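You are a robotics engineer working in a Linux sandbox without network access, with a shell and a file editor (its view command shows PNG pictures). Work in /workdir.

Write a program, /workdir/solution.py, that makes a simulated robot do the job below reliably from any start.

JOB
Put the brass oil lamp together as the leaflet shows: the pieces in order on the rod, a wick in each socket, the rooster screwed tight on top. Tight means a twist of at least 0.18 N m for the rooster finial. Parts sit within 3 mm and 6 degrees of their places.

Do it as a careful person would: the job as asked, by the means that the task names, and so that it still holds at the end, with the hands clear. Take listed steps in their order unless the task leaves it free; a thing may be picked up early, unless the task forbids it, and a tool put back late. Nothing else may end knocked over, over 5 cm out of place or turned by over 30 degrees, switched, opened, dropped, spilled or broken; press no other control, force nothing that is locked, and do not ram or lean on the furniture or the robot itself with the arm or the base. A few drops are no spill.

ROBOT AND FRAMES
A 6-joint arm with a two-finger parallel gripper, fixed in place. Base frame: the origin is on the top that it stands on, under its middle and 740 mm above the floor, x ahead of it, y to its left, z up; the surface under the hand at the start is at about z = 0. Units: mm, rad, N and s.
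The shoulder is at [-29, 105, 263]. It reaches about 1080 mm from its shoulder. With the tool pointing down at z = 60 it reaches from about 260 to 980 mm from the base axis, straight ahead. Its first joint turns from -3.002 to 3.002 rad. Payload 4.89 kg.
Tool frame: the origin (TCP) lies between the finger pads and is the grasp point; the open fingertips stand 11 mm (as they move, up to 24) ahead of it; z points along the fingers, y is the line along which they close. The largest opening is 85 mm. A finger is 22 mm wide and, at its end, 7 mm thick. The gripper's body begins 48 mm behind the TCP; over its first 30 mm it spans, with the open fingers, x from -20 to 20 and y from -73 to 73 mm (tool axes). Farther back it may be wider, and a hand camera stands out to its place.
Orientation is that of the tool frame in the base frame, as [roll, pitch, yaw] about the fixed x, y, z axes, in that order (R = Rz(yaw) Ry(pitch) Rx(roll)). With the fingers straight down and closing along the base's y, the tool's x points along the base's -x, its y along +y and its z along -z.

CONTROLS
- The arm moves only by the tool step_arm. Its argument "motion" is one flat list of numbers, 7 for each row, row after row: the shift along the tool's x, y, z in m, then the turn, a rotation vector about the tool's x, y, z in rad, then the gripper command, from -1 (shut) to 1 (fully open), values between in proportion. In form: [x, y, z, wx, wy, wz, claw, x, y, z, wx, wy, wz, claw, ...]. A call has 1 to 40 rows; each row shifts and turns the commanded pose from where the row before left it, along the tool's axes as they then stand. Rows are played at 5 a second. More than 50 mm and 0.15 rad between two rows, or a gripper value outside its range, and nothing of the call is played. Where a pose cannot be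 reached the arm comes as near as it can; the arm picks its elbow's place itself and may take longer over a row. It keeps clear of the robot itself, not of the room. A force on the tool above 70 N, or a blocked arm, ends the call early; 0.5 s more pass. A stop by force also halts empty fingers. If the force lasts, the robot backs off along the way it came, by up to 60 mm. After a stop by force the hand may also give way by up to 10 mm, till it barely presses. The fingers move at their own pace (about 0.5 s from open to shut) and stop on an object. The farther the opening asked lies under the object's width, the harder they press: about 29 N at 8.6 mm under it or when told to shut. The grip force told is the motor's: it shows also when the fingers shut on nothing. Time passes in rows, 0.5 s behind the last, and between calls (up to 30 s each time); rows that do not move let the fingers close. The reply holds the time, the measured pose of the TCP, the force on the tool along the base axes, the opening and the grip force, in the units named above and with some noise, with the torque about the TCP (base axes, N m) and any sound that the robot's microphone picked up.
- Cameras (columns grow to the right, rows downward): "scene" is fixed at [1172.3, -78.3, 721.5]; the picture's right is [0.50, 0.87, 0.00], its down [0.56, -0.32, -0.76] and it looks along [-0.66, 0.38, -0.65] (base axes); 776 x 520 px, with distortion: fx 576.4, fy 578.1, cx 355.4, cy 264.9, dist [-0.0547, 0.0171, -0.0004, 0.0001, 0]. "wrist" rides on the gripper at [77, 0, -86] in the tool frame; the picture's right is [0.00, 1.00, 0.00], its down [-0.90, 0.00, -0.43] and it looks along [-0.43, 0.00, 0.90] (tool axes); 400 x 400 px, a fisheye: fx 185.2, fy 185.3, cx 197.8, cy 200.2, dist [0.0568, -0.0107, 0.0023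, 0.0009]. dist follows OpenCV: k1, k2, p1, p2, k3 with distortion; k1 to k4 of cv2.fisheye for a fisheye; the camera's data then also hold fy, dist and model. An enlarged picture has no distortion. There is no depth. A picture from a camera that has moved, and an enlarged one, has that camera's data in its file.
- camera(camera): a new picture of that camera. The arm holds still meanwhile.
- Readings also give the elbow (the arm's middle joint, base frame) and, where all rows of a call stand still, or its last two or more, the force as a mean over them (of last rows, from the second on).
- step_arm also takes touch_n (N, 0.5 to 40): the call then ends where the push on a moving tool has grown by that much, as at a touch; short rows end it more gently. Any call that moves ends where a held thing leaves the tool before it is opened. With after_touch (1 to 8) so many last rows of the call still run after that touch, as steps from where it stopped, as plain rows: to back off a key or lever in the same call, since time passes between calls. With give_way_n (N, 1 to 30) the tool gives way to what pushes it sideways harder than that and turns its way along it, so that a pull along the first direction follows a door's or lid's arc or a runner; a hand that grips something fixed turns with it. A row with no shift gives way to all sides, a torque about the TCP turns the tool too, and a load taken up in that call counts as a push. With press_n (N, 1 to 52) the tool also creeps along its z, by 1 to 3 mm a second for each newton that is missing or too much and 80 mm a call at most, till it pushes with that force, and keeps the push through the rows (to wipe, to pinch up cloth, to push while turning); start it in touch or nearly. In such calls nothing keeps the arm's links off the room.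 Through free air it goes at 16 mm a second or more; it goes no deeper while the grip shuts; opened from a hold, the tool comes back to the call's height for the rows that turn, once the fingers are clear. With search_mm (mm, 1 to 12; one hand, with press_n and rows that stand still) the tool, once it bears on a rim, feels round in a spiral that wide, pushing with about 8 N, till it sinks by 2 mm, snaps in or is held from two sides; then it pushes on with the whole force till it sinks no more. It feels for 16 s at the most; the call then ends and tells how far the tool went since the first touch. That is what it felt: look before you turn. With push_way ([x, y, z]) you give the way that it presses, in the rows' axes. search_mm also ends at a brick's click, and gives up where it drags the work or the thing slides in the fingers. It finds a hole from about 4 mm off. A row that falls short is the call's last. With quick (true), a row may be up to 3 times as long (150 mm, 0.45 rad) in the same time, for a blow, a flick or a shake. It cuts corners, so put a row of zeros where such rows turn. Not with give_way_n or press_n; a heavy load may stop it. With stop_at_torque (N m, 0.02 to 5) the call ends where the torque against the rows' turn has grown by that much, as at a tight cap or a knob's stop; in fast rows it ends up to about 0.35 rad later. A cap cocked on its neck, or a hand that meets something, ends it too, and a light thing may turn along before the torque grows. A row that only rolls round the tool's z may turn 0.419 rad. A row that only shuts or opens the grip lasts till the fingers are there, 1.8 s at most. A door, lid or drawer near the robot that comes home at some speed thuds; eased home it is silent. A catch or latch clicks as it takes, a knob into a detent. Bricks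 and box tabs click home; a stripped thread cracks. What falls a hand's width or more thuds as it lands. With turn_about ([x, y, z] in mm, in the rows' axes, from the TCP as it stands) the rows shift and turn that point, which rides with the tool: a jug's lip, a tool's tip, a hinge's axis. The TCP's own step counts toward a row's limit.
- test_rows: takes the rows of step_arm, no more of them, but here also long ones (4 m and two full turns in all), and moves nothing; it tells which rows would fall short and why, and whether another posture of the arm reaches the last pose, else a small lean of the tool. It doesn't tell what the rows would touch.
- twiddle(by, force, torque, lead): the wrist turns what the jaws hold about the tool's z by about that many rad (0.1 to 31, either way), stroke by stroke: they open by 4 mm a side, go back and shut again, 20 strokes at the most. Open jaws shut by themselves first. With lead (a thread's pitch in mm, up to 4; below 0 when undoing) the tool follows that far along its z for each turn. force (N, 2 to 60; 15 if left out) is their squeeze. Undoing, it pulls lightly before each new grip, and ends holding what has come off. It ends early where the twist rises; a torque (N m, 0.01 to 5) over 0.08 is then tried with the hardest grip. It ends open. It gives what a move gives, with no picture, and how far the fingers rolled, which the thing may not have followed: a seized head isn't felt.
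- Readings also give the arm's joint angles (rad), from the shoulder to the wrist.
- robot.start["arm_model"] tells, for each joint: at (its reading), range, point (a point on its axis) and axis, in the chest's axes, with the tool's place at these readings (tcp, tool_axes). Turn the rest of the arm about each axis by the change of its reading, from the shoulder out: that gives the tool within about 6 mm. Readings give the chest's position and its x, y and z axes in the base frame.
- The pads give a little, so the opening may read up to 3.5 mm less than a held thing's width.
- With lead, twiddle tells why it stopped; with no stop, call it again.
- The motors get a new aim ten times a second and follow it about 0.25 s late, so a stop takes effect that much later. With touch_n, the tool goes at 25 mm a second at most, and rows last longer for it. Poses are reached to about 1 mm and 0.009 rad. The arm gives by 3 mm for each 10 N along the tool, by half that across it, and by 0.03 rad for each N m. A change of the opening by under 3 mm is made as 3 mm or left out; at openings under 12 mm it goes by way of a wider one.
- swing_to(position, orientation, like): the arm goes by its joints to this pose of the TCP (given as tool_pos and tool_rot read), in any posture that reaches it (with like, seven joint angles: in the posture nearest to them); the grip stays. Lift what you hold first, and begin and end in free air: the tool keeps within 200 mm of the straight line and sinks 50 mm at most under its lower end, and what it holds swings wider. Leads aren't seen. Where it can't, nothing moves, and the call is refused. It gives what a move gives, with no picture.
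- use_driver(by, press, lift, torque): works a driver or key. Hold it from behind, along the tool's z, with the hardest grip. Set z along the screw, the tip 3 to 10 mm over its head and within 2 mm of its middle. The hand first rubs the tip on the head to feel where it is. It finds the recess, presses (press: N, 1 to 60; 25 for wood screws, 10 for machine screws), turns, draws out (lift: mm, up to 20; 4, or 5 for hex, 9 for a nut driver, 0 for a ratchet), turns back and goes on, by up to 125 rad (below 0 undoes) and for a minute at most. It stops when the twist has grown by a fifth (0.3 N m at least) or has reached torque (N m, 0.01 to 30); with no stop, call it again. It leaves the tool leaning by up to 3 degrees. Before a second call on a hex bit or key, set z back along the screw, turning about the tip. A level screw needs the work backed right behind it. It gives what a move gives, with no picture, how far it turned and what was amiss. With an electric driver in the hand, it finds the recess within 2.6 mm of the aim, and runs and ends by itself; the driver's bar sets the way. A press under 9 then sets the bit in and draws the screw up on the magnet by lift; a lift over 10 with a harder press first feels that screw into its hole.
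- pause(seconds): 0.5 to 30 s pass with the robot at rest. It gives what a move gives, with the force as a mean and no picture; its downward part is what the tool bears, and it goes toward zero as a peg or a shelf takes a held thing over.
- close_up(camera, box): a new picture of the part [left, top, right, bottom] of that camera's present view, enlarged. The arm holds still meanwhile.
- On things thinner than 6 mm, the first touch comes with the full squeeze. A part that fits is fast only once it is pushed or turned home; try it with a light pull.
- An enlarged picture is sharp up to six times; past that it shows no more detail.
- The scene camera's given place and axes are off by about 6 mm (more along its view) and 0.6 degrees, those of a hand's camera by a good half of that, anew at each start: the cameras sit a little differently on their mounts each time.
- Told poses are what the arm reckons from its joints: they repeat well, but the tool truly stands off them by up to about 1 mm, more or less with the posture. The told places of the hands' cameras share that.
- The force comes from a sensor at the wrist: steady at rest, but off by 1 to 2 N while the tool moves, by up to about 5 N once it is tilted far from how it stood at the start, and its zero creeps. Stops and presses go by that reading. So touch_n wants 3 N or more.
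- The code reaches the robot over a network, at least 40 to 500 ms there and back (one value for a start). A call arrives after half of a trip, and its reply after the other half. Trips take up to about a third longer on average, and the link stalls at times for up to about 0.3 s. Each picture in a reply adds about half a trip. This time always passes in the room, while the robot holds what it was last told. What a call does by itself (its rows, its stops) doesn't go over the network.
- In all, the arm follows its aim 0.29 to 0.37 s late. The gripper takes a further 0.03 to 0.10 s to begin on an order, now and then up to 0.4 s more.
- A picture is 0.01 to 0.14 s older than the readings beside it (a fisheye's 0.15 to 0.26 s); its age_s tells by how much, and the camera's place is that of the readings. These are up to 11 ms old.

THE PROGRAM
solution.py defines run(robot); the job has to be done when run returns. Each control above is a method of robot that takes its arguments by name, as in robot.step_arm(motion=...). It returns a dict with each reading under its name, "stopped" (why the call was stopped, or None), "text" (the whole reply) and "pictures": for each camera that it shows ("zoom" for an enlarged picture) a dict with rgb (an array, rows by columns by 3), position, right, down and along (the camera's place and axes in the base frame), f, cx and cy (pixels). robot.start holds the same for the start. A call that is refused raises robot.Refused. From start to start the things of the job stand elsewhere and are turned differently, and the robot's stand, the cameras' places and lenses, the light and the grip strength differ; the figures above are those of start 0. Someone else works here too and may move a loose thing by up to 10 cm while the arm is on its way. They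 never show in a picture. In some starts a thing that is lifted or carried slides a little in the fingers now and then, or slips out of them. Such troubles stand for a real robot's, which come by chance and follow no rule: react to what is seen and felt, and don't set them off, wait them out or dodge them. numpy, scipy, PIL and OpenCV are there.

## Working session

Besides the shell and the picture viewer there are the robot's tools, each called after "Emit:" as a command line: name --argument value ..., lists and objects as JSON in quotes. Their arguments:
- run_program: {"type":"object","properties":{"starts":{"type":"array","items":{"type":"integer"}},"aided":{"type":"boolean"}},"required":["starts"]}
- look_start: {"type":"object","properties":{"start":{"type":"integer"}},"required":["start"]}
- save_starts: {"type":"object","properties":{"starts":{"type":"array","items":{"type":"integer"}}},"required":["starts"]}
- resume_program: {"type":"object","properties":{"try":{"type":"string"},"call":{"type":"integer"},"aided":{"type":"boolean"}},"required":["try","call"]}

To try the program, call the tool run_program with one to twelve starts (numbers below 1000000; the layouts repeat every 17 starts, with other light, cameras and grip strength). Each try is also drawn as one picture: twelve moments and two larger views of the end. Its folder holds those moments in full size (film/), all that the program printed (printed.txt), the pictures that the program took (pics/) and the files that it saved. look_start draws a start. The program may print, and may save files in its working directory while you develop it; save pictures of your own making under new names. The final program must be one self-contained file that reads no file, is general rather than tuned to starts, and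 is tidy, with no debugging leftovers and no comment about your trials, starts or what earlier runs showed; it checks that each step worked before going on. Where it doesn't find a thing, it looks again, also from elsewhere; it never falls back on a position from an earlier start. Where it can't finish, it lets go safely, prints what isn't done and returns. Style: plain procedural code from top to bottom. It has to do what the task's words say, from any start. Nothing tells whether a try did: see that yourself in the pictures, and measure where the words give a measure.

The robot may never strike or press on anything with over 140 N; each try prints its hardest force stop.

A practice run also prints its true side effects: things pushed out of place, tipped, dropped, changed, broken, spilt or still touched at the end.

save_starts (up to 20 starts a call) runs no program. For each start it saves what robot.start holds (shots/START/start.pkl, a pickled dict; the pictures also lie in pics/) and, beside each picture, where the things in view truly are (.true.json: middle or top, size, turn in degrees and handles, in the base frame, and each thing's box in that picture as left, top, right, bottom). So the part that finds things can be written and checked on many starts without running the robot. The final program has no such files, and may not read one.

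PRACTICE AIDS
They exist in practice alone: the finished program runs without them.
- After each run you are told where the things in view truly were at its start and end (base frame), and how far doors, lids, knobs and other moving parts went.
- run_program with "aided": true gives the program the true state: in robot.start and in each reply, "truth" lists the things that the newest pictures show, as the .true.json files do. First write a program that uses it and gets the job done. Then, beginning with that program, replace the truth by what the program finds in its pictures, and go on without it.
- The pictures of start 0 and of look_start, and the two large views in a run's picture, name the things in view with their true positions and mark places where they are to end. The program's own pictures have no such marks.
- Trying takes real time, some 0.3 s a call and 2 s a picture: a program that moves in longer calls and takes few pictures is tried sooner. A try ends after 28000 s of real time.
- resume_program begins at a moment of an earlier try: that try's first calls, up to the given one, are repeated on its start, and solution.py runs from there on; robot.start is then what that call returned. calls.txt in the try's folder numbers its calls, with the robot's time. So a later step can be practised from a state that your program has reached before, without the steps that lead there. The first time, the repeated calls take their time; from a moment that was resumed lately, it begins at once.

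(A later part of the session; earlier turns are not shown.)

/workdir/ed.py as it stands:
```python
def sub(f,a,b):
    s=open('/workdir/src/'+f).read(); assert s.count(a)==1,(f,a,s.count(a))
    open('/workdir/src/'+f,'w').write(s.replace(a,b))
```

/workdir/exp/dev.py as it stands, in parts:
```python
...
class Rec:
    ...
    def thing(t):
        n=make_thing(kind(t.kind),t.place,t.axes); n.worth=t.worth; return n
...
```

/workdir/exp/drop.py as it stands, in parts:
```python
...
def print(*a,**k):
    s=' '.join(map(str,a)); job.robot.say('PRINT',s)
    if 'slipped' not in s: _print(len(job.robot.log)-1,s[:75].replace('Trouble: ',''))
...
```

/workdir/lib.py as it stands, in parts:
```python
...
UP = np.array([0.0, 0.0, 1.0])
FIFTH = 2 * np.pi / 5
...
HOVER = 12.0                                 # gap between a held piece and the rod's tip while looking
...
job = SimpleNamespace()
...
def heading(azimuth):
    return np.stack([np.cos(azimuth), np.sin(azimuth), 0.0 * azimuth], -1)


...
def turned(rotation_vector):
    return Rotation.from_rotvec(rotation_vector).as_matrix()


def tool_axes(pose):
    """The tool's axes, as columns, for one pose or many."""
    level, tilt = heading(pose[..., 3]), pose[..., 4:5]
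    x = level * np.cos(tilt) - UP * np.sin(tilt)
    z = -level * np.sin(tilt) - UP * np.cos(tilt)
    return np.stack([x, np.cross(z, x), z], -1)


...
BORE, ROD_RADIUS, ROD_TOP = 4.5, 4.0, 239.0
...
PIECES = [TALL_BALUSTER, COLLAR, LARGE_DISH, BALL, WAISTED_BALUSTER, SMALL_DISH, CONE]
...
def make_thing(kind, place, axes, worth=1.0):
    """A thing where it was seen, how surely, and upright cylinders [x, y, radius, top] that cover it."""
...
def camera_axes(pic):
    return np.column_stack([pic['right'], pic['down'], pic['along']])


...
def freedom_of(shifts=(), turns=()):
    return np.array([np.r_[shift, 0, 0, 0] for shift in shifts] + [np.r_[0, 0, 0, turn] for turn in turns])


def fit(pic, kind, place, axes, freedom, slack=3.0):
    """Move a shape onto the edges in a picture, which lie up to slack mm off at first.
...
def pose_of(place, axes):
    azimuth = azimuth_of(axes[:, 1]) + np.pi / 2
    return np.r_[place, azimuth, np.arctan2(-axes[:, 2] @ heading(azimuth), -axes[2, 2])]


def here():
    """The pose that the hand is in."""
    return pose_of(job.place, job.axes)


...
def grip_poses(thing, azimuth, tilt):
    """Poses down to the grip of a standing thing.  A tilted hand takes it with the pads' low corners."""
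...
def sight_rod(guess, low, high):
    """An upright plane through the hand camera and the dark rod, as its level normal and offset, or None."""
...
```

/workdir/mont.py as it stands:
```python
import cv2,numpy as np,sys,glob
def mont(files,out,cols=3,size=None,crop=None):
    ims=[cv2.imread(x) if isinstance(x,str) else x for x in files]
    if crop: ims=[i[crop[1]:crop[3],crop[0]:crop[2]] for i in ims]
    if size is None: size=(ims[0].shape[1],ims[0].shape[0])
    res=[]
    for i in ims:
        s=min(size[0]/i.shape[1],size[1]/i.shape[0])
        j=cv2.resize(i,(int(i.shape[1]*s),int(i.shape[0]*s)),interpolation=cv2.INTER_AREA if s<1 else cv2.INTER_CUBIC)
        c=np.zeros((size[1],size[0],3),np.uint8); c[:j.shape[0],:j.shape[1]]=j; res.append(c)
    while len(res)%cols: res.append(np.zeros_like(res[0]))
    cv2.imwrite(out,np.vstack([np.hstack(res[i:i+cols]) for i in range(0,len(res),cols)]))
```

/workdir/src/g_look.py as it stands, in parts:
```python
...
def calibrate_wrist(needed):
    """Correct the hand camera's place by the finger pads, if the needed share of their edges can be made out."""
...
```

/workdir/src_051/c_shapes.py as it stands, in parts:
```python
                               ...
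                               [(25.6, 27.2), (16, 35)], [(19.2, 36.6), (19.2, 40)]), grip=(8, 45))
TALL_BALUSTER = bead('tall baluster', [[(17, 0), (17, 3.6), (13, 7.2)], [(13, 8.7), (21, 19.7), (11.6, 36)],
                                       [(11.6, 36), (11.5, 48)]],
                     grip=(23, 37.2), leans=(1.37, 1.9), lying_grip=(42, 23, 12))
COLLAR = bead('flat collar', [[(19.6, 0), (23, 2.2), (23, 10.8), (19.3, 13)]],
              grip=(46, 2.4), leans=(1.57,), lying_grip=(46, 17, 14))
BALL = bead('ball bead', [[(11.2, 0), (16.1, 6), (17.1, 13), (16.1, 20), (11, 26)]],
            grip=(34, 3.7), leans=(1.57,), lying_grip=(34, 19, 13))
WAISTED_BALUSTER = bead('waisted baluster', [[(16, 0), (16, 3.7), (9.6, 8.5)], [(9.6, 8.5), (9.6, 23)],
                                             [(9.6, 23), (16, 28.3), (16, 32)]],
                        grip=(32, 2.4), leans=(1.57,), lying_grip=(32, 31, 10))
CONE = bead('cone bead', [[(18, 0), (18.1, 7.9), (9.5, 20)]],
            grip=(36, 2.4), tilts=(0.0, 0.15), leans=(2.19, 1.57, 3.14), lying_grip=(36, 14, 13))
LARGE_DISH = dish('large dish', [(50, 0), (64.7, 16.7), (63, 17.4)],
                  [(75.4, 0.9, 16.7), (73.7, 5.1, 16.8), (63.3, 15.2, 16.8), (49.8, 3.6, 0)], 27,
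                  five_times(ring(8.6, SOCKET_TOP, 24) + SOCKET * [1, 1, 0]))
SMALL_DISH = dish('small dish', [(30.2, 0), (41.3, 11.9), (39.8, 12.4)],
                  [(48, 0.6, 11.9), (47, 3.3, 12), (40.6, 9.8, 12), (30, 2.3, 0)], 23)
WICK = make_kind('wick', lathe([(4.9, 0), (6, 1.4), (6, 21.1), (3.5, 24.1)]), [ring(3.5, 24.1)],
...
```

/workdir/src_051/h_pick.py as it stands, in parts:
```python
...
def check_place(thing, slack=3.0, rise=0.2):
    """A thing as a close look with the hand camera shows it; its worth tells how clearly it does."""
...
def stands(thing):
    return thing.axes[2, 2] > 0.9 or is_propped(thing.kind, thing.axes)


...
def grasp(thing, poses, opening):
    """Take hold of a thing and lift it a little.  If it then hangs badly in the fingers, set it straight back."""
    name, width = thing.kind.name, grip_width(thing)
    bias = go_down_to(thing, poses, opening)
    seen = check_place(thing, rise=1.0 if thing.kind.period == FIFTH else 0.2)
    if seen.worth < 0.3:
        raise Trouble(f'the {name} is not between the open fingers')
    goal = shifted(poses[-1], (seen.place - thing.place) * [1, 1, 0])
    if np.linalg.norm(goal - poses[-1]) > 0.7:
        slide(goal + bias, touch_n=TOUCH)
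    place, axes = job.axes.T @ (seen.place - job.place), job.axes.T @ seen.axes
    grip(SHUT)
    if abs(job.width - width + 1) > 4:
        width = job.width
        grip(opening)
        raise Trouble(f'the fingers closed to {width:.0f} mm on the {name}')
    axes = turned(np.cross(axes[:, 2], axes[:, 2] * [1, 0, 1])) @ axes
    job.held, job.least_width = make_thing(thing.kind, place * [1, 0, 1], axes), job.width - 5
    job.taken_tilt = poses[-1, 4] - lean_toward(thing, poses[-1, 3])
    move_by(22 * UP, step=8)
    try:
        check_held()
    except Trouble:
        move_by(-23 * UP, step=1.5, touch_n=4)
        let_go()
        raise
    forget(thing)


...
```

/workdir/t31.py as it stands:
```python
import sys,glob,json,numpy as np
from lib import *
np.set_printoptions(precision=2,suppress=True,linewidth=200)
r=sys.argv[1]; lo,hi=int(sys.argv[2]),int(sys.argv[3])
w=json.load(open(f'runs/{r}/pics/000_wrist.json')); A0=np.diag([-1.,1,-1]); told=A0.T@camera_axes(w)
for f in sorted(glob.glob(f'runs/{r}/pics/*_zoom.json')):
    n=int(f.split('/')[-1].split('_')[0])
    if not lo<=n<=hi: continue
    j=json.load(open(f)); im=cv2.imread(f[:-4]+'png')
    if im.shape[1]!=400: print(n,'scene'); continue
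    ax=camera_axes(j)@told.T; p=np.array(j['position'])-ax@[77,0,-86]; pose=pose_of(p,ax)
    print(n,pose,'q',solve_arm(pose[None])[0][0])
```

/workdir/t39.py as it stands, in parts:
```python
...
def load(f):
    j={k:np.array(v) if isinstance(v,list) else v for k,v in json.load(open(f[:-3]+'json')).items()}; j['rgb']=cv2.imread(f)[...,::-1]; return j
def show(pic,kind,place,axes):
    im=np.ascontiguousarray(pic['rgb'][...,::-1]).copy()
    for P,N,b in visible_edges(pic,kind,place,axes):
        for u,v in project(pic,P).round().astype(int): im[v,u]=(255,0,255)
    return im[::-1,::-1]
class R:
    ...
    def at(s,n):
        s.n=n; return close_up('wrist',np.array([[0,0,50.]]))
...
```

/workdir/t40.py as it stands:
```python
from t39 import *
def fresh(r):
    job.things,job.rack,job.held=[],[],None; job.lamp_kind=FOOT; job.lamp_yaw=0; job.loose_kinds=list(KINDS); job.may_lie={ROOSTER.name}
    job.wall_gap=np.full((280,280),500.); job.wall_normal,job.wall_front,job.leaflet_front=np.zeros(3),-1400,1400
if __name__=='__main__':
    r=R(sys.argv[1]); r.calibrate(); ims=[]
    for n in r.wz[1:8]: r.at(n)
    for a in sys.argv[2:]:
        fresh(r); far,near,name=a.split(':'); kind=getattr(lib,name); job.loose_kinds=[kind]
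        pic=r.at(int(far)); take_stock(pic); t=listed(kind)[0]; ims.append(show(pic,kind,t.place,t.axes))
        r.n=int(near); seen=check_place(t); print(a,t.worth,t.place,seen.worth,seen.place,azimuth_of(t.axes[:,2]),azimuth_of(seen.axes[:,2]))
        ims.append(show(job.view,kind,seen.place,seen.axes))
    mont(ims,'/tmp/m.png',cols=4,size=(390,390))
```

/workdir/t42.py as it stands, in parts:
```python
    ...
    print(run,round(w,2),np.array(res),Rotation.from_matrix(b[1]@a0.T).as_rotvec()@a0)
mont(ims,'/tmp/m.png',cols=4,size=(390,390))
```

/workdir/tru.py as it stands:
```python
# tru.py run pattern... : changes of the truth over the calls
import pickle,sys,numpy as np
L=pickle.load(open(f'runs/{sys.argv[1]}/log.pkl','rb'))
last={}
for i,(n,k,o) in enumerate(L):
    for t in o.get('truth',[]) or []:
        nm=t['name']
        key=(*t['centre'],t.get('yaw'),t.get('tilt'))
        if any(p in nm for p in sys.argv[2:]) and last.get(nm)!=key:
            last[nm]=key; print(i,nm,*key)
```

```bash
cd /workdir && python3 - <<'E'
from ed import sub
sub('h_pick.py',"seen = check_place(thing, rise=1.0 if thing.kind.period == FIFTH else 0.2)","seen = check_place(thing, rise=0.2 if stands(thing) and thing.kind.period != FIFTH else 1.0)")
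E
./build.sh; python3 t31.py 051_start4018 95 320 | cut -c1-60
```

```text
1915 solution.py
95 [130.97 552.57 275.34   4.54   0.66] q [ 1.13  0.08  2.29
96 [130.96 552.56 275.24   4.54   0.66] q [ 1.13  0.08  2.29
108 [156.   517.85 146.29   4.54   0.67] q [ 1.02  0.4   2.4
111 [ -9.71 365.79 151.02   3.66   0.66] q [1.78 0.19 2.56 2
119 [  0.77 364.93  31.18  -0.18   0.66] q [ 0.93  0.45  2.5
124 [  1.58 364.32  53.86  -0.18   0.66] q [ 0.92  0.35  2.5
126 [160.31 544.44 313.3    4.48   0.66] q [ 1.07 -0.01  2.2
129 [191.75 537.95 283.26   4.48   0.66] q [ 0.99  0.05  2.2
131 [129.53 551.44 283.12   4.48   0.66] q [ 1.15  0.06  2.2
132 [129.54 551.44 283.24   4.48   0.66] q [ 1.15  0.06  2.2
141 [160.29 542.09 312.75   4.49   0.66] q [ 1.06 -0.02  2.2
143 [192.49 540.18 283.22   4.49   0.49] q [ 1.02  0.05  2.1
145 [130.09 554.58 284.04   4.49   0.49] q [ 1.16  0.06  2.1
150 scene
151 scene
152 scene
153 scene
154 scene
155 scene
157 [161.75 548.58 313.62   4.46   0.49] q [ 1.1   0.01  2.1
160 [192.04 540.77 283.34   4.46   0.49] q [ 1.03  0.05  2.1
162 [130.64 556.63 283.78   4.46   0.49] q [ 1.17  0.06  2.1
166 scene
167 scene
168 scene
169 scene
170 scene
171 scene
173 [161.33 548.28 313.22   4.46   0.49] q [ 1.1   0.    2.1
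176 [192.4  539.88 283.6    4.46   0.49] q [ 1.03  0.04  2.1
178 [130.53 555.67 283.09   4.46   0.49] q [ 1.17  0.06  2.1
182 scene
183 scene
184 scene
185 scene
186 scene
187 scene
189 [158.37 546.52 313.68   4.46   0.49] q [ 1.1  -0.    2.1
191 [191.87 541.82 284.08   4.46   0.49] q [ 1.03  0.05  2.1
194 [129.66 557.42 284.18   4.46   0.49] q [ 1.18  0.06  2.1
198 scene
199 scene
200 scene
201 scene
202 scene
203 scene
205 [160.51 549.89 314.12   4.46   0.49] q [ 1.1   0.01  2.1
207 [191.82 541.9  284.74   4.46   0.49] q [ 1.03  0.05  2.1
210 [129.55 558.21 284.19   4.46   0.49] q [ 1.18  0.07  2.1
214 scene
215 scene
216 scene
217 scene
218 scene
219 scene
221 [159.02 547.88 315.65   4.46   0.49] q [ 1.1  -0.    2.1
223 [191.83 541.48 283.95   4.46   0.49] q [ 1.03  0.05  2.1
225 [129.92 557.28 283.96   4.46   0.49] q [ 1.18  0.06  2.1
230 scene
231 scene
232 scene
233 scene
234 scene
235 scene
236 scene
238 [158.72 548.37 317.96   4.46   0.49] q [ 1.1  -0.    2.1
240 [191.63 540.94 283.04   4.46   0.49] q [ 1.03  0.05  2.1
242 [129.56 556.75 282.64   4.46   0.49] q [ 1.17  0.06  2.1
248 [ 39.34 436.96  66.67   4.54   0.5 ] q [ 1.27  0.56  2.6
256 scene
257 scene
258 scene
259 scene
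260 scene
261 scene
263 [ 43.22 436.23 151.33  -0.88   0.66] q [ 0.92  0.11  2.6
271 [ 44.95 434.75  30.7   -0.88   0.66] q [ 0.91  0.68  2.6
275 [ 45.46 433.72  53.75  -0.88   0.66] q [ 0.91  0.57  2.6
277 [159.94 545.42 312.14   4.48   0.66] q [ 1.07 -0.01  2.2
279 [190.65 538.34 281.88   4.48   0.67] q [ 0.99  0.05  2.3
281 [128.52 553.13 281.83   4.48   0.66] q [ 1.15  0.07  2.2
282 [128.52 553.13 281.83   4.48   0.66] q [ 1.15  0.07  2.2
291 [160.33 545.18 312.35   4.48   0.66] q [ 1.07 -0.01  2.2
293 [191.22 539.08 281.69   4.48   0.73] q [ 0.98  0.07  2.3
295 [129.36 553.02 280.98   4.48   0.74] q [ 1.14  0.09  2.3
296 [129.37 553.02 280.99   4.48   0.74] q [ 1.14  0.09  2.3
305 [160.62 545.65 311.8    4.61   0.74] q [ 1.01 -0.    2.3
307 [191.84 538.7  282.2    4.61   0.76] q [ 0.92  0.07  2.3
309 [128.63 545.6  282.81   4.61   0.76] q [ 1.08  0.06  2.3
310 [128.63 545.6  282.81   4.61   0.76] q [ 1.08  0.06  2.3
```

```bash
cd /workdir && python3 - <<'E'
import cv2,glob
from mont import mont
r='runs/051_start4018/pics/'
ns=[124,126,129,131,132,141,143,145,157,160,162,173,275,277,279,281,282,291,293,295,296,305,307,310]
ims=[]
for n in ns:
    im=cv2.imread(r+f'{n:03d}_zoom.png')
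    if im.shape[1]==400: im=im[::-1,::-1].copy()
    im=cv2.resize(im,(300,300)); cv2.putText(im,str(n),(5,20),0,0.7,(255,255,255),2); ims.append(im)
mont(ims,'/tmp/m.png',cols=6,size=(260,260))
E
python3 t31.py 051_start4018 310 360 | cut -c1-60; sed -n 130,142p runs/051_start4018/calls.txt
```

```text
310 [128.63 545.6  282.81   4.61   0.76] q [ 1.08  0.06  2.3
321 [157.82 511.29 163.19   4.61   0.76] q [ 0.96  0.39  2.5
323 [263.87 512.53 158.81  -0.18   0.35] q [ 0.81  0.38  1.8
331 [265.46 510.57  38.45  -0.18   0.35] q [ 0.81  0.61  1.9
334 [265.45 510.31  60.35  -0.18   0.35] q [ 0.81  0.56  1.9
336 [198.21 575.9  262.78   0.53   0.35] q [ 1.04  0.42  1.4
338 [198.33 576.06 212.66   0.53   0.35] q [ 1.04  0.47  1.5
346 [211.93 582.65 185.42   0.53   0.35] q [ 1.02  0.52  1.5
350 [117.85 659.77 158.13   1.92   0.35] q [1.35 0.71 1.31 1
357 [114.92 662.04  38.21   1.92   0.49] q [1.38 0.94 1.23 1
360 [115.06 661.95  60.14   1.92   0.49] q [1.38 0.91 1.22 1
130 224.3 s close_up
131 225.1 s close_up
132 230.6 s step_arm
133 231.0 s close_up
134 233.2 s step_arm
135 233.4 s close_up
136 235.8 s step_arm
137 236.0 s close_up
138 237.7 s step_arm
139 243.1 s step_arm
140 243.3 s camera
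141 243.8 s close_up
142 245.1 s close_up
```

View /tmp/m.png

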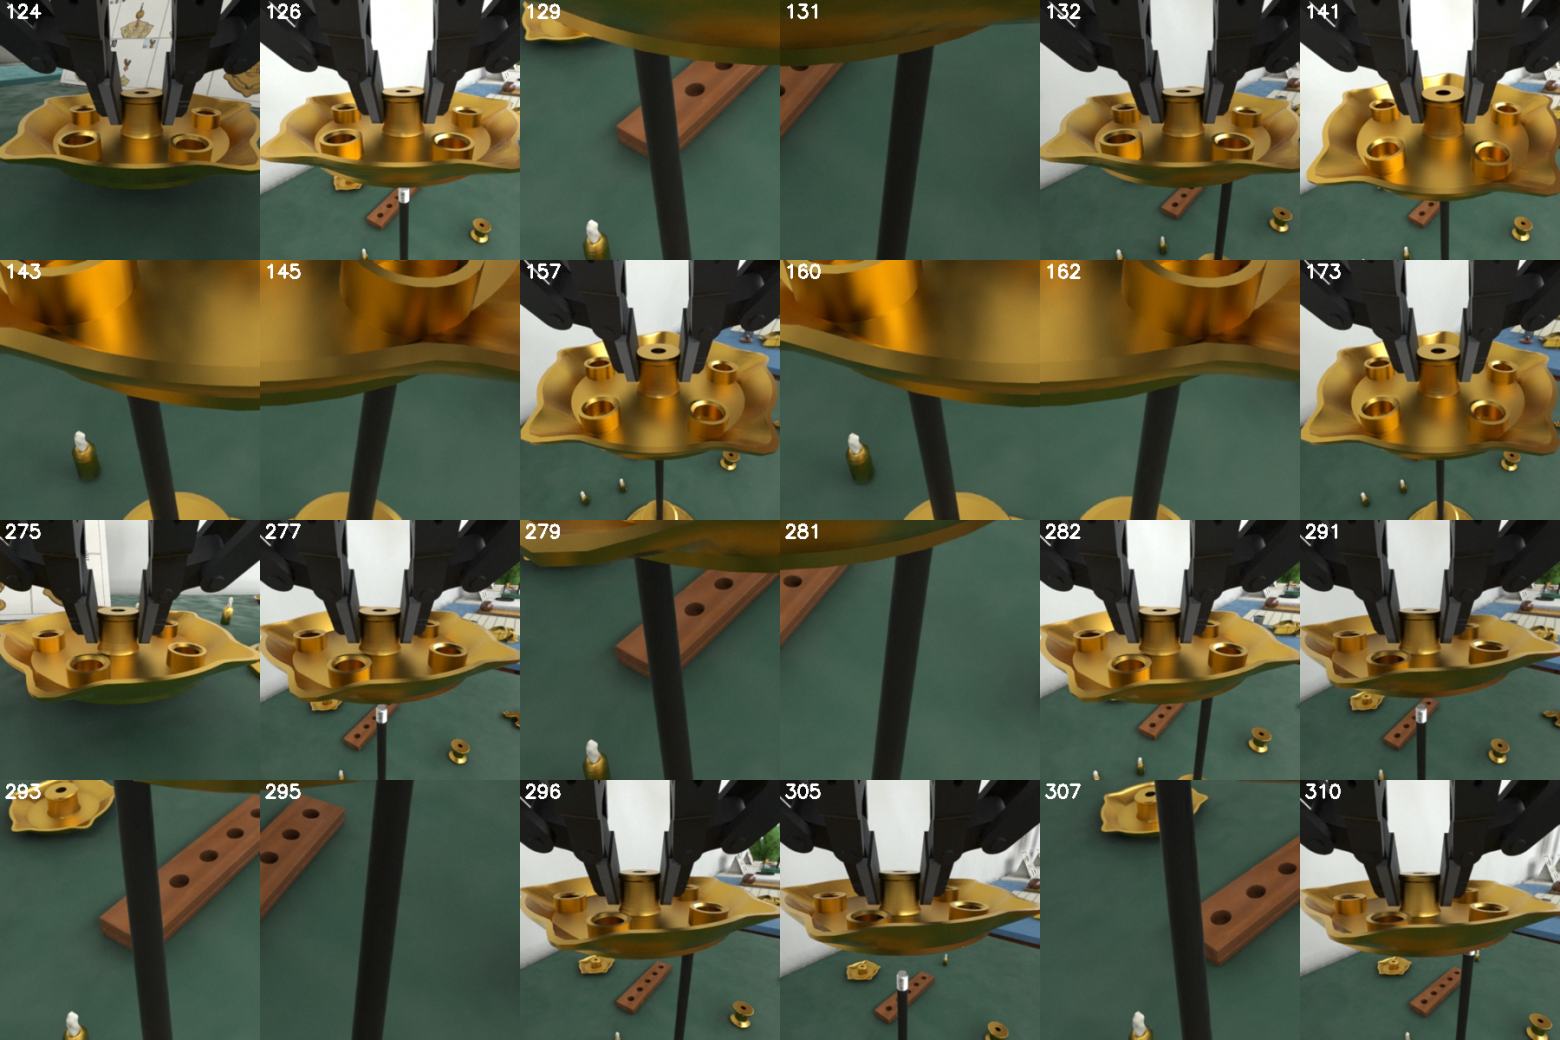

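```bash
cd /workdir && cat > t44.py <<'E'
# rounds of thread_on per piece, from the poses of the pictures
import sys,glob,json,numpy as np,collections
from lib import *
tot=collections.Counter()
for d in sorted(sum((glob.glob(a) for a in sys.argv[1:]),[])):
    w=json.load(open(f'{d}/pics/000_wrist.json'))
    along=np.array([-0.43,0,0.90]); along/=np.linalg.norm(along); told=np.column_stack([[0,1,0],np.cross(along,[0,1,0]),along])
    P=[]
    for f in sorted(glob.glob(f'{d}/pics/*_zoom.json'),key=lambda f:int(f.split('/')[-1].split('_')[0])):
        j=json.load(open(f))
        if j['position'][2]>520 or j['f']>1300: continue
        ax=camera_axes(j)@told.T; P.append(np.r_[pose_of(np.array(j['position'])-ax@[77,0,-86],ax),int(f.split('/')[-1].split('_')[0])])
    s='';last=None
    for i,(a,b) in enumerate(zip(P,P[1:])):
        if abs(np.linalg.norm(a[:3]-b[:3])-64)<5 and abs(a[2]-b[2])<3 and a[2]>260:
            nxt=P[i+2] if i+2<len(P) else b
            s+='o' if np.linalg.norm(nxt[:3]-b[:3])<2 else 'x'; last=i
        elif a[2]>100 and b[2]<70 and s[-1:]!=' ': s+=' '
    print(d[5:],s)
E
python3 t44.py 'runs/03[45]_*' 'runs/046_*' 'runs/051_*'
```

```text
034_start2006  o oo o o o o o o
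034_start2007  o o o o o o o o
034_start2008  o o o o o o o o
034_start2009  o o o o o o o o
034_start2010  o o o o o o o x
034_start2011  o oo o o o o o o
034_start2012  o o o o o o o o
034_start2013  o o o o o o o o
034_start2014  o o o o o o o x
034_start2015  o o o o o o o xo
034_start2016  o o o o o o o x
034_start2017  o oo o o o o o xo
035_start2018  o o o o o o o o
035_start2019  o oo oo o o o o o
035_start2020  o o o o o o o x
035_start2021  o o 
035_start2022  o o o o o o o o
035_start30005  o o o o o o o o
035_start30006  o o o o o o o o
035_start30007  o o o o o o o o
035_start30008  o o o o o o o x
035_start30009  o o o o o o o x
035_start30010  o o oo o o o o o
035_start30011  o o oooooo o o o o o x
046_start4000  o o o o o o o o
046_start4001  o o o o o o o xxo
046_start4002  o o oo o o o o o
046_start4003  o o o o o o o x
046_start4004  o oooo oo o o o o o
046_start4005  o o o o o o o x
046_start4006  o o o o o o o o
046_start4007  o o oo o o o o o
046_start4008  o oo o oo o oo o o
046_start4009  o o o o o o o o
046_start4010 
046_start4011  o o o o o o o o
051_start4012  o o o o o o o o
051_start4013  o o o o o o o o
051_start4014  o o o o o o o o
051_start4015  o o oooo o o 
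051_start4016  o oooo o o o o o o
051_start4017  o o ooooo o o o o o
051_start4018  o o oxxxxxxx ooo o o o o o
051_start4019  o o o o o o o o
051_start4020  o o o o o oo o o
051_start4021  o oo o o o o o o
051_start4022 x o o o o o o o o
051_start4023  o oooo o o o oooo o o
```

```bash
cd /workdir && cat > t45.py <<'E'
from t40 import *
import pickle
out=[]
for d in sorted(sum((glob.glob(a) for a in sys.argv[2:]),[])):
    run=d.split('/')[1]; r=R(run)
    if len(r.wz)<30: continue
    for k in (0,1):
        r.at(r.wz[k])
        if calibrate_wrist(0.9): break
    for n in r.wz[1:8]: r.at(n)
    P=[]
    for n in r.wz:
        j=json.load(open(f'{d}/pics/{n:03d}_zoom.json')); ax=camera_axes(j)@job.told_axes.T; P.append(np.r_[pose_of(np.array(j['position'])-ax@job.told_place,ax),n])
    rounds=[]; count=0
    for i in range(1,len(P)-4):
        h,a,b,c,e=P[i-1:i+4]
        if abs(np.linalg.norm(a[:3]-b[:3])-64)<5 and abs(a[2]-b[2])<3 and a[2]>260 and np.linalg.norm(c[:3]-b[:3])<2 and count<7:
            kind=PIECES[count]; mid=(a+b)/2
            width,height=kind.grip; t=make_thing(kind,np.zeros(3),np.eye(3)); g=grip_poses(t,mid[3],mid[4])[-1]
            guess=(mid[:3]-g[:3])*[1,1,0]
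            high=min(ROD_TOP-17,ROD_TOP+HOVER-0.65*np.abs(kind.points[:,:2]).max()); low=max(high-25,kind.seat+1); planes=[]
            for p in (a,b): r.n=int(p[5]); planes.append(sight_rod(guess,low,high))
            if None in planes: continue
            rod=np.r_[np.linalg.solve(*map(np.array,zip(*planes))),0]; hd=heading(mid[3]); sd=np.cross(UP,hd)
            done=e[2]<h[2]-15 and e[2]>kind.seat+20
            held=[]
            for p in (h,c):
                r.at(int(p[5])); ax=tool_axes(g); job.held=make_thing(kind,ax.T@(-g[:3]),ax.T); job.width=width
                if kind.period:
                    fs=[fit(job.view,kind,job.place+job.axes@job.held.place,job.axes@job.held.axes@turned(y*UP),freedom_of(2*np.eye(3),[0.1*UP]),5) for y in np.arange(8)*FIFTH/8]
                    job.held=make_thing(kind,job.held.place,job.axes.T@max(fs,key=lambda f:f[2])[1])
                x,y,z=job.axes.T; fr=freedom_of([3*x,.5*y,3*z],[.02*x,.1*y,.02*z,.1*UP])
                pl,axs,sh=max((fit(job.view,kind,job.place+job.axes@job.held.place,job.axes@job.held.axes,fr,s) for s in (2,4,6)),key=lambda f:f[2])
                held+=[(job.axes.T@(pl-job.place)-job.held.place)@(job.axes.T@hd),sh]
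            row=[(rod-guess)@hd,*held]
            if done:
                r.n=int(e[5]); t=make_thing(kind,rod+kind.seat*UP,np.eye(3)); s=check_place(t,3,rise=2)
                out.append((run,kind.name,len(rounds)+1,*row,(s.place-rod)@hd,(s.place-rod)@sd,s.place[2]-kind.seat,s.worth)); rounds=[]; count+=1
            else: rounds.append(row)
    pickle.dump(out,open(sys.argv[1],'wb'))
E
export OMP_NUM_THREADS=1 OPENBLAS_NUM_THREADS=1; (timeout 560 python3 t45.py /tmp/g1.pkl 'runs/046_*' 'runs/034_*' & timeout 560 python3 t45.py /tmp/g2.pkl 'runs/051_*' 'runs/035_*'; wait); cat > t46.py <<'E'
import pickle,numpy as np
np.set_printoptions(precision=2,suppress=True,linewidth=200)
D=pickle.load(open('/tmp/g1.pkl','rb'))+pickle.load(open('/tmp/g2.pkl','rb'))
print('rod-guess, held1,share, held2,share, seen-rod along, side, z, worth')
for k in dict.fromkeys(d[1] for d in D):
    A=np.array([d[3:] for d in D if d[1]==k and d[-1]>.4]); print(k,len(A)); print('  med',np.median(A,0),'\n  sd ',A.std(0))
for d in D:
    if d[2]>1: print(d[:3],np.array(d[3:]))
E
python3 t46.py
```

```text
rod-guess, held1,share, held2,share, seen-rod along, side, z, worth
tall baluster 47
  med [ 0.48 -0.38  0.85 -0.35  0.84 -1.46 -0.02 -0.58  0.62] 
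  sd  [2.7  0.64 0.06 0.64 0.06 1.14 0.51 0.41 0.03]
flat collar 47
  med [ 1.34 -0.32  0.87 -0.42  0.88 -1.65 -0.1  -0.5   0.7 ] 
  sd  [2.35 1.19 0.03 1.18 0.03 0.71 0.3  0.52 0.04]
large dish 46
  med [ 1.89  0.43  0.63  0.26  0.63 -1.    0.22 -0.16  0.66] 
  sd  [1.87 1.3  0.03 1.28 0.03 0.92 0.48 0.59 0.06]
ball bead 46
  med [ 1.65 -0.14  0.85 -0.24  0.83 -0.79 -0.04 -0.03  0.67] 
  sd  [1.68 0.88 0.07 0.87 0.08 0.52 0.31 0.44 0.04]
waisted baluster 46
  med [ 1.02 -0.55  0.82 -0.52  0.81 -1.31  0.05 -0.26  0.73] 
  sd  [1.62 0.84 0.07 0.85 0.07 0.5  0.35 0.47 0.03]
small dish 45
  med [ 1.17 -0.59  0.75 -0.67  0.76 -0.55  0.13  0.04  0.76] 
  sd  [1.45 0.87 0.05 0.96 0.09 0.54 0.34 0.46 0.04]
cone bead 44
  med [ 0.73 -0.04  0.81 -0.06  0.81 -0.39 -0.04  0.23  0.59] 
  sd  [1.3  0.63 0.04 0.64 0.04 0.36 0.33 0.67 0.05]
('034_start2006', 'flat collar', 2) [-0.32  0.3   0.86  0.09  0.89 -1.66 -0.2  -1.41  0.69]
('034_start2011', 'flat collar', 2) [ 0.94  0.18  0.83  0.26  0.84 -0.71  0.19 -0.35  0.76]
('034_start2017', 'flat collar', 2) [ 0.71  0.98  0.85  1.    0.87 -1.87 -0.3  -0.53  0.72]
('046_start4002', 'large dish', 2) [-0.1  -0.3   0.63  0.89  0.62 -0.52  0.02 -0.32  0.66]
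('046_start4004', 'flat collar', 4) [-6.03 -4.25  0.87 -4.34  0.87 -1.89  0.05 -0.75  0.68]
('046_start4004', 'large dish', 2) [-3.82 -0.78  0.63 -0.65  0.64 -0.76  0.28 -0.34  0.72]
('046_start4007', 'large dish', 2) [-0.99 -0.48  0.65 -0.4   0.67  0.48  0.01  0.48  0.62]
('046_start4008', 'flat collar', 2) [-5.21 -4.85  0.8  -4.64  0.77 -2.98  0.3  -1.86  0.67]
('046_start4008', 'ball bead', 2) [-1.55 -1.79  0.73 -1.89  0.75 -0.7   0.24 -0.85  0.65]
('046_start4008', 'small dish', 2) [-0.93 -1.55  0.74 -1.56  0.74 -0.51  0.35 -0.68  0.71]
('035_start2019', 'flat collar', 2) [ 0.78  0.91  0.9   0.84  0.89 -0.29 -0.15 -0.13  0.72]
('035_start2019', 'large dish', 2) [ 1.01 -0.55  0.66 -0.41  0.66 -2.14 -0.25  0.16  0.72]
('035_start30010', 'large dish', 2) [-0.41 -0.52  0.56 -0.22  0.61 -1.21  0.53 -0.4   0.67]
('035_start30011', 'large dish', 7) [-0.67  3.73  0.61  2.99  0.59 -1.16 -0.44  0.62  0.55]
('051_start4015', 'large dish', 4) [-1.28  0.93  0.63 -0.44  0.62 -0.3  -0.3   0.81  0.75]
('051_start4016', 'flat collar', 4) [ 1.95  0.05  0.87  0.08  0.89 -3.31  0.18 -1.03  0.66]
('051_start4017', 'large dish', 5) [ 3.5   4.24  0.57  4.25  0.58 -1.61  1.38 -0.37  0.65]
('051_start4018', 'large dish', 4) [ 0.45  0.46  0.59  1.67  0.58 -0.62  0.36  0.05  0.64]
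('051_start4020', 'small dish', 2) [ 0.86 -0.25  0.75 -0.23  0.76 -0.31  0.19  0.74  0.75]
('051_start4021', 'flat collar', 2) [-2.45 -0.14  0.88 -0.19  0.88 -1.67 -0.54 -0.69  0.7 ]
('051_start4023', 'flat collar', 4) [ 1.11  0.27  0.87  0.21  0.85 -0.86 -0.13 -0.47  0.71]
('051_start4023', 'small dish', 4) [-1.05 -0.86  0.72 -0.89  0.72 -0.55  0.37 -0.23  0.72]
```

```bash
cd /workdir && cp -r src src_056 && python3 - <<'E'
from ed import sub
f='c_shapes.py'
sub(f,"""[[(17, 0), (17, 3.6), (13, 7.2)], [(13, 8.7), (21, 19.7), (11.6, 36)],
                                       [(11.6, 36), (11.5, 48)]],""","""[[(16.8, 0), (16.8, 3.6), (12.8, 7.2)], [(12.8, 8.7), (20.8, 19.7), (11.4, 36)],
                                       [(11.4, 36), (11.3, 48)]],""")
sub(f,"[[(19.6, 0), (23, 2.2), (23, 10.8), (19.3, 13)]]","[[(19.35, 0), (22.75, 2.2), (22.75, 10.8), (19.1, 13)]]")
sub(f,"[[(11.2, 0), (16.1, 6), (17.1, 13), (16.1, 20), (11, 26)]]","[[(11.1, 0), (16, 6), (17, 13), (16, 20), (10.9, 26)]]")
sub(f,"""[[(16, 0), (16, 3.7), (9.6, 8.5)], [(9.6, 8.5), (9.6, 23)],
                                             [(9.6, 23), (16, 28.3), (16, 32)]],""","""[[(15.8, 0), (15.8, 3.7), (9.4, 8.5)], [(9.4, 8.5), (9.4, 23)],
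                                             [(9.4, 23), (15.8, 28.3), (15.8, 32)]],""")
sub(f,"[[(18, 0), (18.1, 7.9), (9.5, 20)]]","[[(17.9, 0), (18, 7.9), (9.4, 20)]]")
sub(f,"""[(50, 0), (64.7, 16.7), (63, 17.4)],
                  [(75.4, 0.9, 16.7), (73.7, 5.1, 16.8), (63.3, 15.2, 16.8), (49.8, 3.6, 0)]""","""[(49.8, 0), (64.4, 16.7), (62.7, 17.4)],
                  [(75.1, 0.9, 16.7), (73.4, 5.1, 16.8), (63, 15.2, 16.8), (49.6, 3.6, 0)]""")
sub(f,"""[(30.2, 0), (41.3, 11.9), (39.8, 12.4)],
                  [(48, 0.6, 11.9), (47, 3.3, 12), (40.6, 9.8, 12), (30, 2.3, 0)]""","""[(30.1, 0), (41.2, 11.9), (39.7, 12.4)],
                  [(47.9, 0.6, 11.9), (46.9, 3.3, 12), (40.5, 9.8, 12), (29.9, 2.3, 0)]""")
E
./build.sh; export OMP_NUM_THREADS=1 OPENBLAS_NUM_THREADS=1; (timeout 560 python3 t45.py /tmp/g1.pkl 'runs/046_*' 'runs/034_*' & timeout 560 python3 t45.py /tmp/g2.pkl 'runs/051_*' 'runs/035_*'; wait); python3 t46.py | head -22
```

```text
1915 solution.py
rod-guess, held1,share, held2,share, seen-rod along, side, z, worth
tall baluster 47
  med [ 0.48  0.05  0.8   0.03  0.8  -0.38 -0.02 -0.03  0.61] 
  sd  [2.7  0.66 0.05 0.65 0.06 1.45 0.49 0.58 0.04]
flat collar 47
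  med [ 1.34  0.46  0.87  0.39  0.88 -0.24 -0.11  0.14  0.71] 
  sd  [2.35 1.17 0.03 1.15 0.03 0.72 0.3  0.49 0.03]
large dish 46
  med [ 1.89  0.99  0.65  0.87  0.64 -0.33  0.26  0.25  0.65] 
  sd  [1.88 1.26 0.03 1.16 0.03 0.8  0.42 0.51 0.05]
ball bead 46
  med [ 1.65  0.18  0.85  0.05  0.83 -0.   -0.04  0.28  0.66] 
  sd  [1.68 0.88 0.07 0.85 0.08 0.66 0.31 0.48 0.04]
waisted baluster 46
  med [ 1.02 -0.11  0.78 -0.08  0.79  0.19  0.12  0.31  0.66] 
  sd  [1.62 0.84 0.08 0.85 0.08 0.76 0.34 0.49 0.03]
small dish 45
  med [ 1.17 -0.36  0.74 -0.4   0.75 -0.22  0.13  0.2   0.77] 
  sd  [1.45 0.87 0.05 0.94 0.09 0.54 0.33 0.46 0.04]
cone bead 44
  med [ 0.73  0.32  0.79  0.32  0.79  0.04 -0.02  0.98  0.57] 
  sd  [1.3  0.63 0.05 0.64 0.05 0.36 0.32 0.68 0.05]
```

```bash
cd /workdir; export OMP_NUM_THREADS=1 OPENBLAS_NUM_THREADS=1; (timeout 560 python3 t43.py /tmp/h1.pkl 'runs/046_*' & timeout 560 python3 t43.py /tmp/h2.pkl 'runs/051_*'; wait); python3 - <<'E'
import pickle,numpy as np
np.set_printoptions(precision=2,suppress=True,linewidth=200)
D=pickle.load(open('/tmp/h1.pkl','rb'))+pickle.load(open('/tmp/h2.pkl','rb'))
for k in sorted({d[2] for d in D}):
    A=np.array([d[4:7] for d in D if d[2]==k and d[4]>.3]); print(k,len(A),np.percentile(A,[0,10,50,90,100],axis=0).T.round(2).tolist())
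E
```

```text
ball bead 23 [[0.72, 0.79, 0.85, 0.94, 0.95], [-2.35, -1.2, -0.13, 0.63, 1.13], [-1.24, -0.48, 0.35, 0.61, 0.84]]
cone bead 25 [[0.43, 0.68, 0.73, 0.84, 0.88], [-1.16, -0.87, -0.44, 0.2, 0.67], [-0.78, -0.49, 0.46, 0.64, 0.72]]
flat collar 23 [[0.59, 0.77, 0.85, 0.88, 0.92], [-1.93, -1.13, -0.45, 0.36, 2.0], [-1.03, -0.82, 0.12, 0.55, 0.69]]
large dish 24 [[0.49, 0.59, 0.61, 0.65, 0.67], [-2.18, -0.8, 0.06, 1.38, 2.61], [-0.7, -0.29, 0.24, 0.44, 0.58]]
rooster 57 [[0.3, 0.47, 0.59, 0.78, 0.86], [-2.68, -1.31, -0.51, 0.65, 1.57], [-0.49, -0.35, -0.07, 0.07, 0.14]]
small dish 24 [[0.58, 0.7, 0.75, 0.8, 0.81], [-1.56, -0.75, -0.18, 0.51, 1.02], [-0.94, -0.56, 0.11, 0.33, 0.47]]
tall baluster 24 [[0.64, 0.73, 0.79, 0.87, 0.89], [-1.26, -1.13, -0.38, 0.24, 0.8], [-0.89, -0.57, 0.15, 0.32, 0.59]]
waisted baluster 24 [[0.66, 0.68, 0.75, 0.8, 0.81], [-2.3, -1.58, -0.55, -0.04, 0.49], [-0.99, -0.54, 0.1, 0.52, 0.66]]
wick 115 [[0.51, 0.66, 0.76, 0.82, 0.88], [-2.25, -0.63, 0.3, 1.3, 2.55], [-0.39, -0.24, 0.11, 0.25, 0.3]]
```

```bash
cd /workdir && cp src_056/c_shapes.py src/ && python3 - <<'E'
from ed import sub
f='c_shapes.py'
sub(f,"[[(19.6, 0), (23, 2.2), (23, 10.8), (19.3, 13)]]","[[(19.35, 0), (22.75, 2.2), (22.75, 10.8), (19.1, 13)]]")
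sub(f,"""[(50, 0), (64.7, 16.7), (63, 17.4)],
                  [(75.4, 0.9, 16.7), (73.7, 5.1, 16.8), (63.3, 15.2, 16.8), (49.8, 3.6, 0)]""","""[(49.8, 0), (64.4, 16.7), (62.7, 17.4)],
                  [(75.1, 0.9, 16.7), (73.4, 5.1, 16.8), (63, 15.2, 16.8), (49.6, 3.6, 0)]""")
sub(f,"""[(30.2, 0), (41.3, 11.9), (39.8, 12.4)],
                  [(48, 0.6, 11.9), (47, 3.3, 12), (40.6, 9.8, 12), (30, 2.3, 0)]""","""[(30.1, 0), (41.2, 11.9), (39.7, 12.4)],
                  [(47.9, 0.6, 11.9), (46.9, 3.3, 12), (40.5, 9.8, 12), (29.9, 2.3, 0)]""")
E
./build.sh; python3 t31.py 051_start4017 95 190 | cut -c1-45 | grep -v scene;  python3 t31.py 035_start30011 95 230 | cut -c1-45 | grep -v scene
```

```text
1915 solution.py
96 [ 257.45 -516.76  306.41    1.57    0.66] 
98 [ 225.04 -517.26  276.22    1.57    0.66] 
100 [ 289.53 -516.76  276.31    1.57    0.66]
101 [ 289.63 -516.77  276.32    1.57    0.66]
115 [ 258.29 -490.17  147.68    1.57    0.65]
118 [ 358.95 -170.93  151.78    3.84    0.66]
126 [ 357.88 -173.52   31.87    3.84    0.67]
130 [ 355.96 -174.79   53.58    3.84    0.66]
133 [ 257.05 -520.67  311.16    1.63    0.67]
135 [ 225.09 -522.27  281.18    1.63    0.68]
137 [ 288.42 -518.67  281.08    1.63    0.68]
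138 [ 288.42 -518.67  281.08    1.63    0.68]
147 [ 256.81 -517.53  310.74    1.63    0.68]
149 [ 224.69 -519.82  280.62    1.63    0.68]
152 [ 288.27 -516.24  280.32    1.63    0.68]
153 [ 288.27 -516.23  280.42    1.63    0.68]
162 [ 256.49 -518.48  310.26    1.63    0.67]
164 [ 224.26 -520.    280.02    1.63    0.68]
166 [ 288.49 -516.3   280.42    1.63    0.68]
167 [ 288.48 -516.3   280.43    1.63    0.68]
176 [ 256.22 -518.07  310.21    1.63    0.69]
178 [ 224.73 -520.53  280.29    1.63    0.68]
180 [ 287.75 -516.7   280.56    1.63    0.69]
181 [ 287.75 -516.7   280.56    1.63    0.69]
190 [ 256.27 -517.48  310.14    1.63    0.69]
96 [128.93 548.96 275.58   4.54   0.69] q [ 1
97 [129.04 548.96 275.58   4.54   0.69] q [ 1
111 [156.14 514.3  146.62   4.54   0.69] q [ 
114 [  5.65 362.36 151.57  -0.35   0.66] q [ 
134 [ 22.41 428.26 152.17   4.02   0.66] q [1
142 [ 20.36 429.82  32.24   4.02   0.67] q [1
146 [ 19.71 428.81  53.16   4.02   0.66] q [1
149 [160.68 544.05 311.64   4.45   0.65] q [ 
151 [191.23 534.95 282.2    4.45   0.65] q [ 
153 [129.11 550.95 281.94   4.45   0.66] q [ 
154 [129.12 550.95 282.04   4.45   0.66] q [ 
163 [160.02 541.39 313.15   4.49   0.67] q [ 
165 [191.23 536.53 282.34   4.49   0.68] q [ 
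167 [129.53 550.33 282.32   4.49   0.68] q [ 
168 [129.53 550.33 282.33   4.49   0.68] q [ 
177 [160.69 543.99 311.98   4.48   0.68] q [ 
179 [191.99 536.47 281.74   4.48   0.68] q [ 
182 [129.37 550.89 281.54   4.48   0.68] q [ 
183 [129.37 550.89 281.54   4.48   0.68] q [ 
191 [160.47 543.98 311.86   4.47   0.67] q [ 
194 [191.54 536.69 281.45   4.47   0.67] q [ 
196 [129.66 551.38 281.5    4.47   0.67] q [ 
197 [129.65 551.38 281.5    4.47   0.67] q [ 
206 [160.28 543.53 311.89   4.48   0.67] q [ 
208 [191.44 536.18 281.83   4.48   0.67] q [ 
210 [128.79 550.49 281.57   4.48   0.67] q [ 
211 [128.78 550.49 281.69   4.48   0.67] q [ 
220 [160.04 543.25 312.15   4.48   0.68] q [ 
222 [191.67 535.79 281.97   4.48   0.69] q [ 
224 [129.24 550.41 282.25   4.48   0.68] q [ 
225 [129.24 550.41 282.25   4.48   0.68] q [ 
```

```bash
cd /workdir && cat > t47.py <<'E'
from t40 import *
ims=[]
for spec in sys.argv[1:]:
    run,name,ns=spec.split(':'); r=R(run); kind=getattr(lib,name)
    for k in (0,1):
        r.at(r.wz[k])
        if calibrate_wrist(0.9): break
    for n in r.wz[1:8]: r.at(n)
    for n in map(int,ns.split(',')):
        r.at(n); p=here(); t=make_thing(kind,np.zeros(3),np.eye(3)); g=grip_poses(t,p[3],p[4])[-1]; ax=tool_axes(g); nominal=job.place+job.axes@ax.T@(-g[:3])
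        x,y,z=job.axes.T; fr=freedom_of([3*x,.5*y,3*z],[.02*x,.1*y,.02*z,.1*UP])
        fs=[fit(job.view,kind,nominal+d*heading(p[3]),turned(yaw*UP),fr,s) for yaw in np.arange(6)*FIFTH/6 for s in (3,6) for d in (-3,3)]
        fs.sort(key=lambda f:-f[2]); b=fs[0]; hd=heading(p[3]); sd=np.cross(UP,hd)
        print(run,n,[np.array([(f[0]-nominal)@hd,(f[0]-nominal)@sd,(f[0]-nominal)[2],f[1][:,2]@hd,f[1][:,2]@sd,f[2]]) for f in fs[:2]],b[0])
        ims.append(show(job.view,kind,b[0],b[1]))
mont(ims,'/tmp/m.png',cols=4,size=(390,390))
E
python3 t47.py 051_start4017:LARGE_DISH:130,133,138,147,162,176,190 035_start30011:LARGE_DISH:146,149,163,191,220; python3 tru.py 2>/dev/null | head -2
```

```text
051_start4017 130 [array([-2.03, -0.38,  0.64, -0.  ,  0.01,  0.64]), array([-0.71,  0.15,  0.82, -0.  ,  0.01,  0.62])] [ 363.06 -168.42   22.81]
051_start4017 133 [array([-0.8 , -0.04,  0.68,  0.01,  0.01,  0.61]), array([-2.19, -0.37,  0.55,  0.01,  0.01,  0.61])] [ 257.56 -529.33  280.53]
051_start4017 138 [array([-2.14, -0.36,  0.57,  0.01,  0.01,  0.64]), array([ 0.85, -0.13,  1.06,  0.  ,  0.01,  0.61])] [ 289.34 -528.65  250.33]
051_start4017 147 [array([-2.31, -0.27,  0.54,  0.  ,  0.01,  0.64]), array([-0.73, -0.02,  0.72,  0.01,  0.  ,  0.62])] [ 257.46 -527.78  279.99]
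051_start4017 162 [array([-1.09, -0.03,  0.69, -0.01,  0.01,  0.64]), array([-0.56, -0.11,  0.76, -0.  ,  0.01,  0.61])] [ 257.02 -527.33  279.61]
051_start4017 176 [array([-2.01, -0.3 ,  0.68,  0.01,  0.01,  0.63]), array([ 0.13, -0.01,  1.04,  0.01,  0.01,  0.58])] [ 257.14 -528.33  279.69]
051_start4017 190 [array([-1.79, -0.31,  0.66,  0.  ,  0.01,  0.63]), array([ 4.75, -0.12,  1.64, -0.02, -0.01,  0.57])] [ 256.99 -527.53  279.6 ]
035_start30011 146 [array([-1.84,  0.11,  0.52,  0.  ,  0.  ,  0.59]), array([ 4.51,  0.32,  1.44, -0.03, -0.  ,  0.55])] [ 25.78 435.83  22.24]
035_start30011 149 [array([-2.83, -0.17, -0.3 , -0.  ,  0.  ,  0.6 ]), array([-2.29, -0.44, -0.18, -0.01,  0.  ,  0.6 ])] [163.12 553.98 279.9 ]
035_start30011 163 [array([-2.89, -0.11, -0.19,  0.01,  0.01,  0.62]), array([ 2.32, -0.01,  0.79, -0.02,  0.01,  0.6 ])] [162.17 551.72 281.59]
035_start30011 191 [array([ 2.64,  0.02,  0.87, -0.01,  0.01,  0.59]), array([-2.56, -0.27, -0.11,  0.01,  0.01,  0.58])] [161.66 549.03 281.41]
035_start30011 220 [array([ 2.1 , -0.17,  0.76, -0.  , -0.  ,  0.6 ]), array([ 2.51, -0.12,  0.85, -0.  , -0.  ,  0.6 ])] [161.43 548.98 281.64]
```

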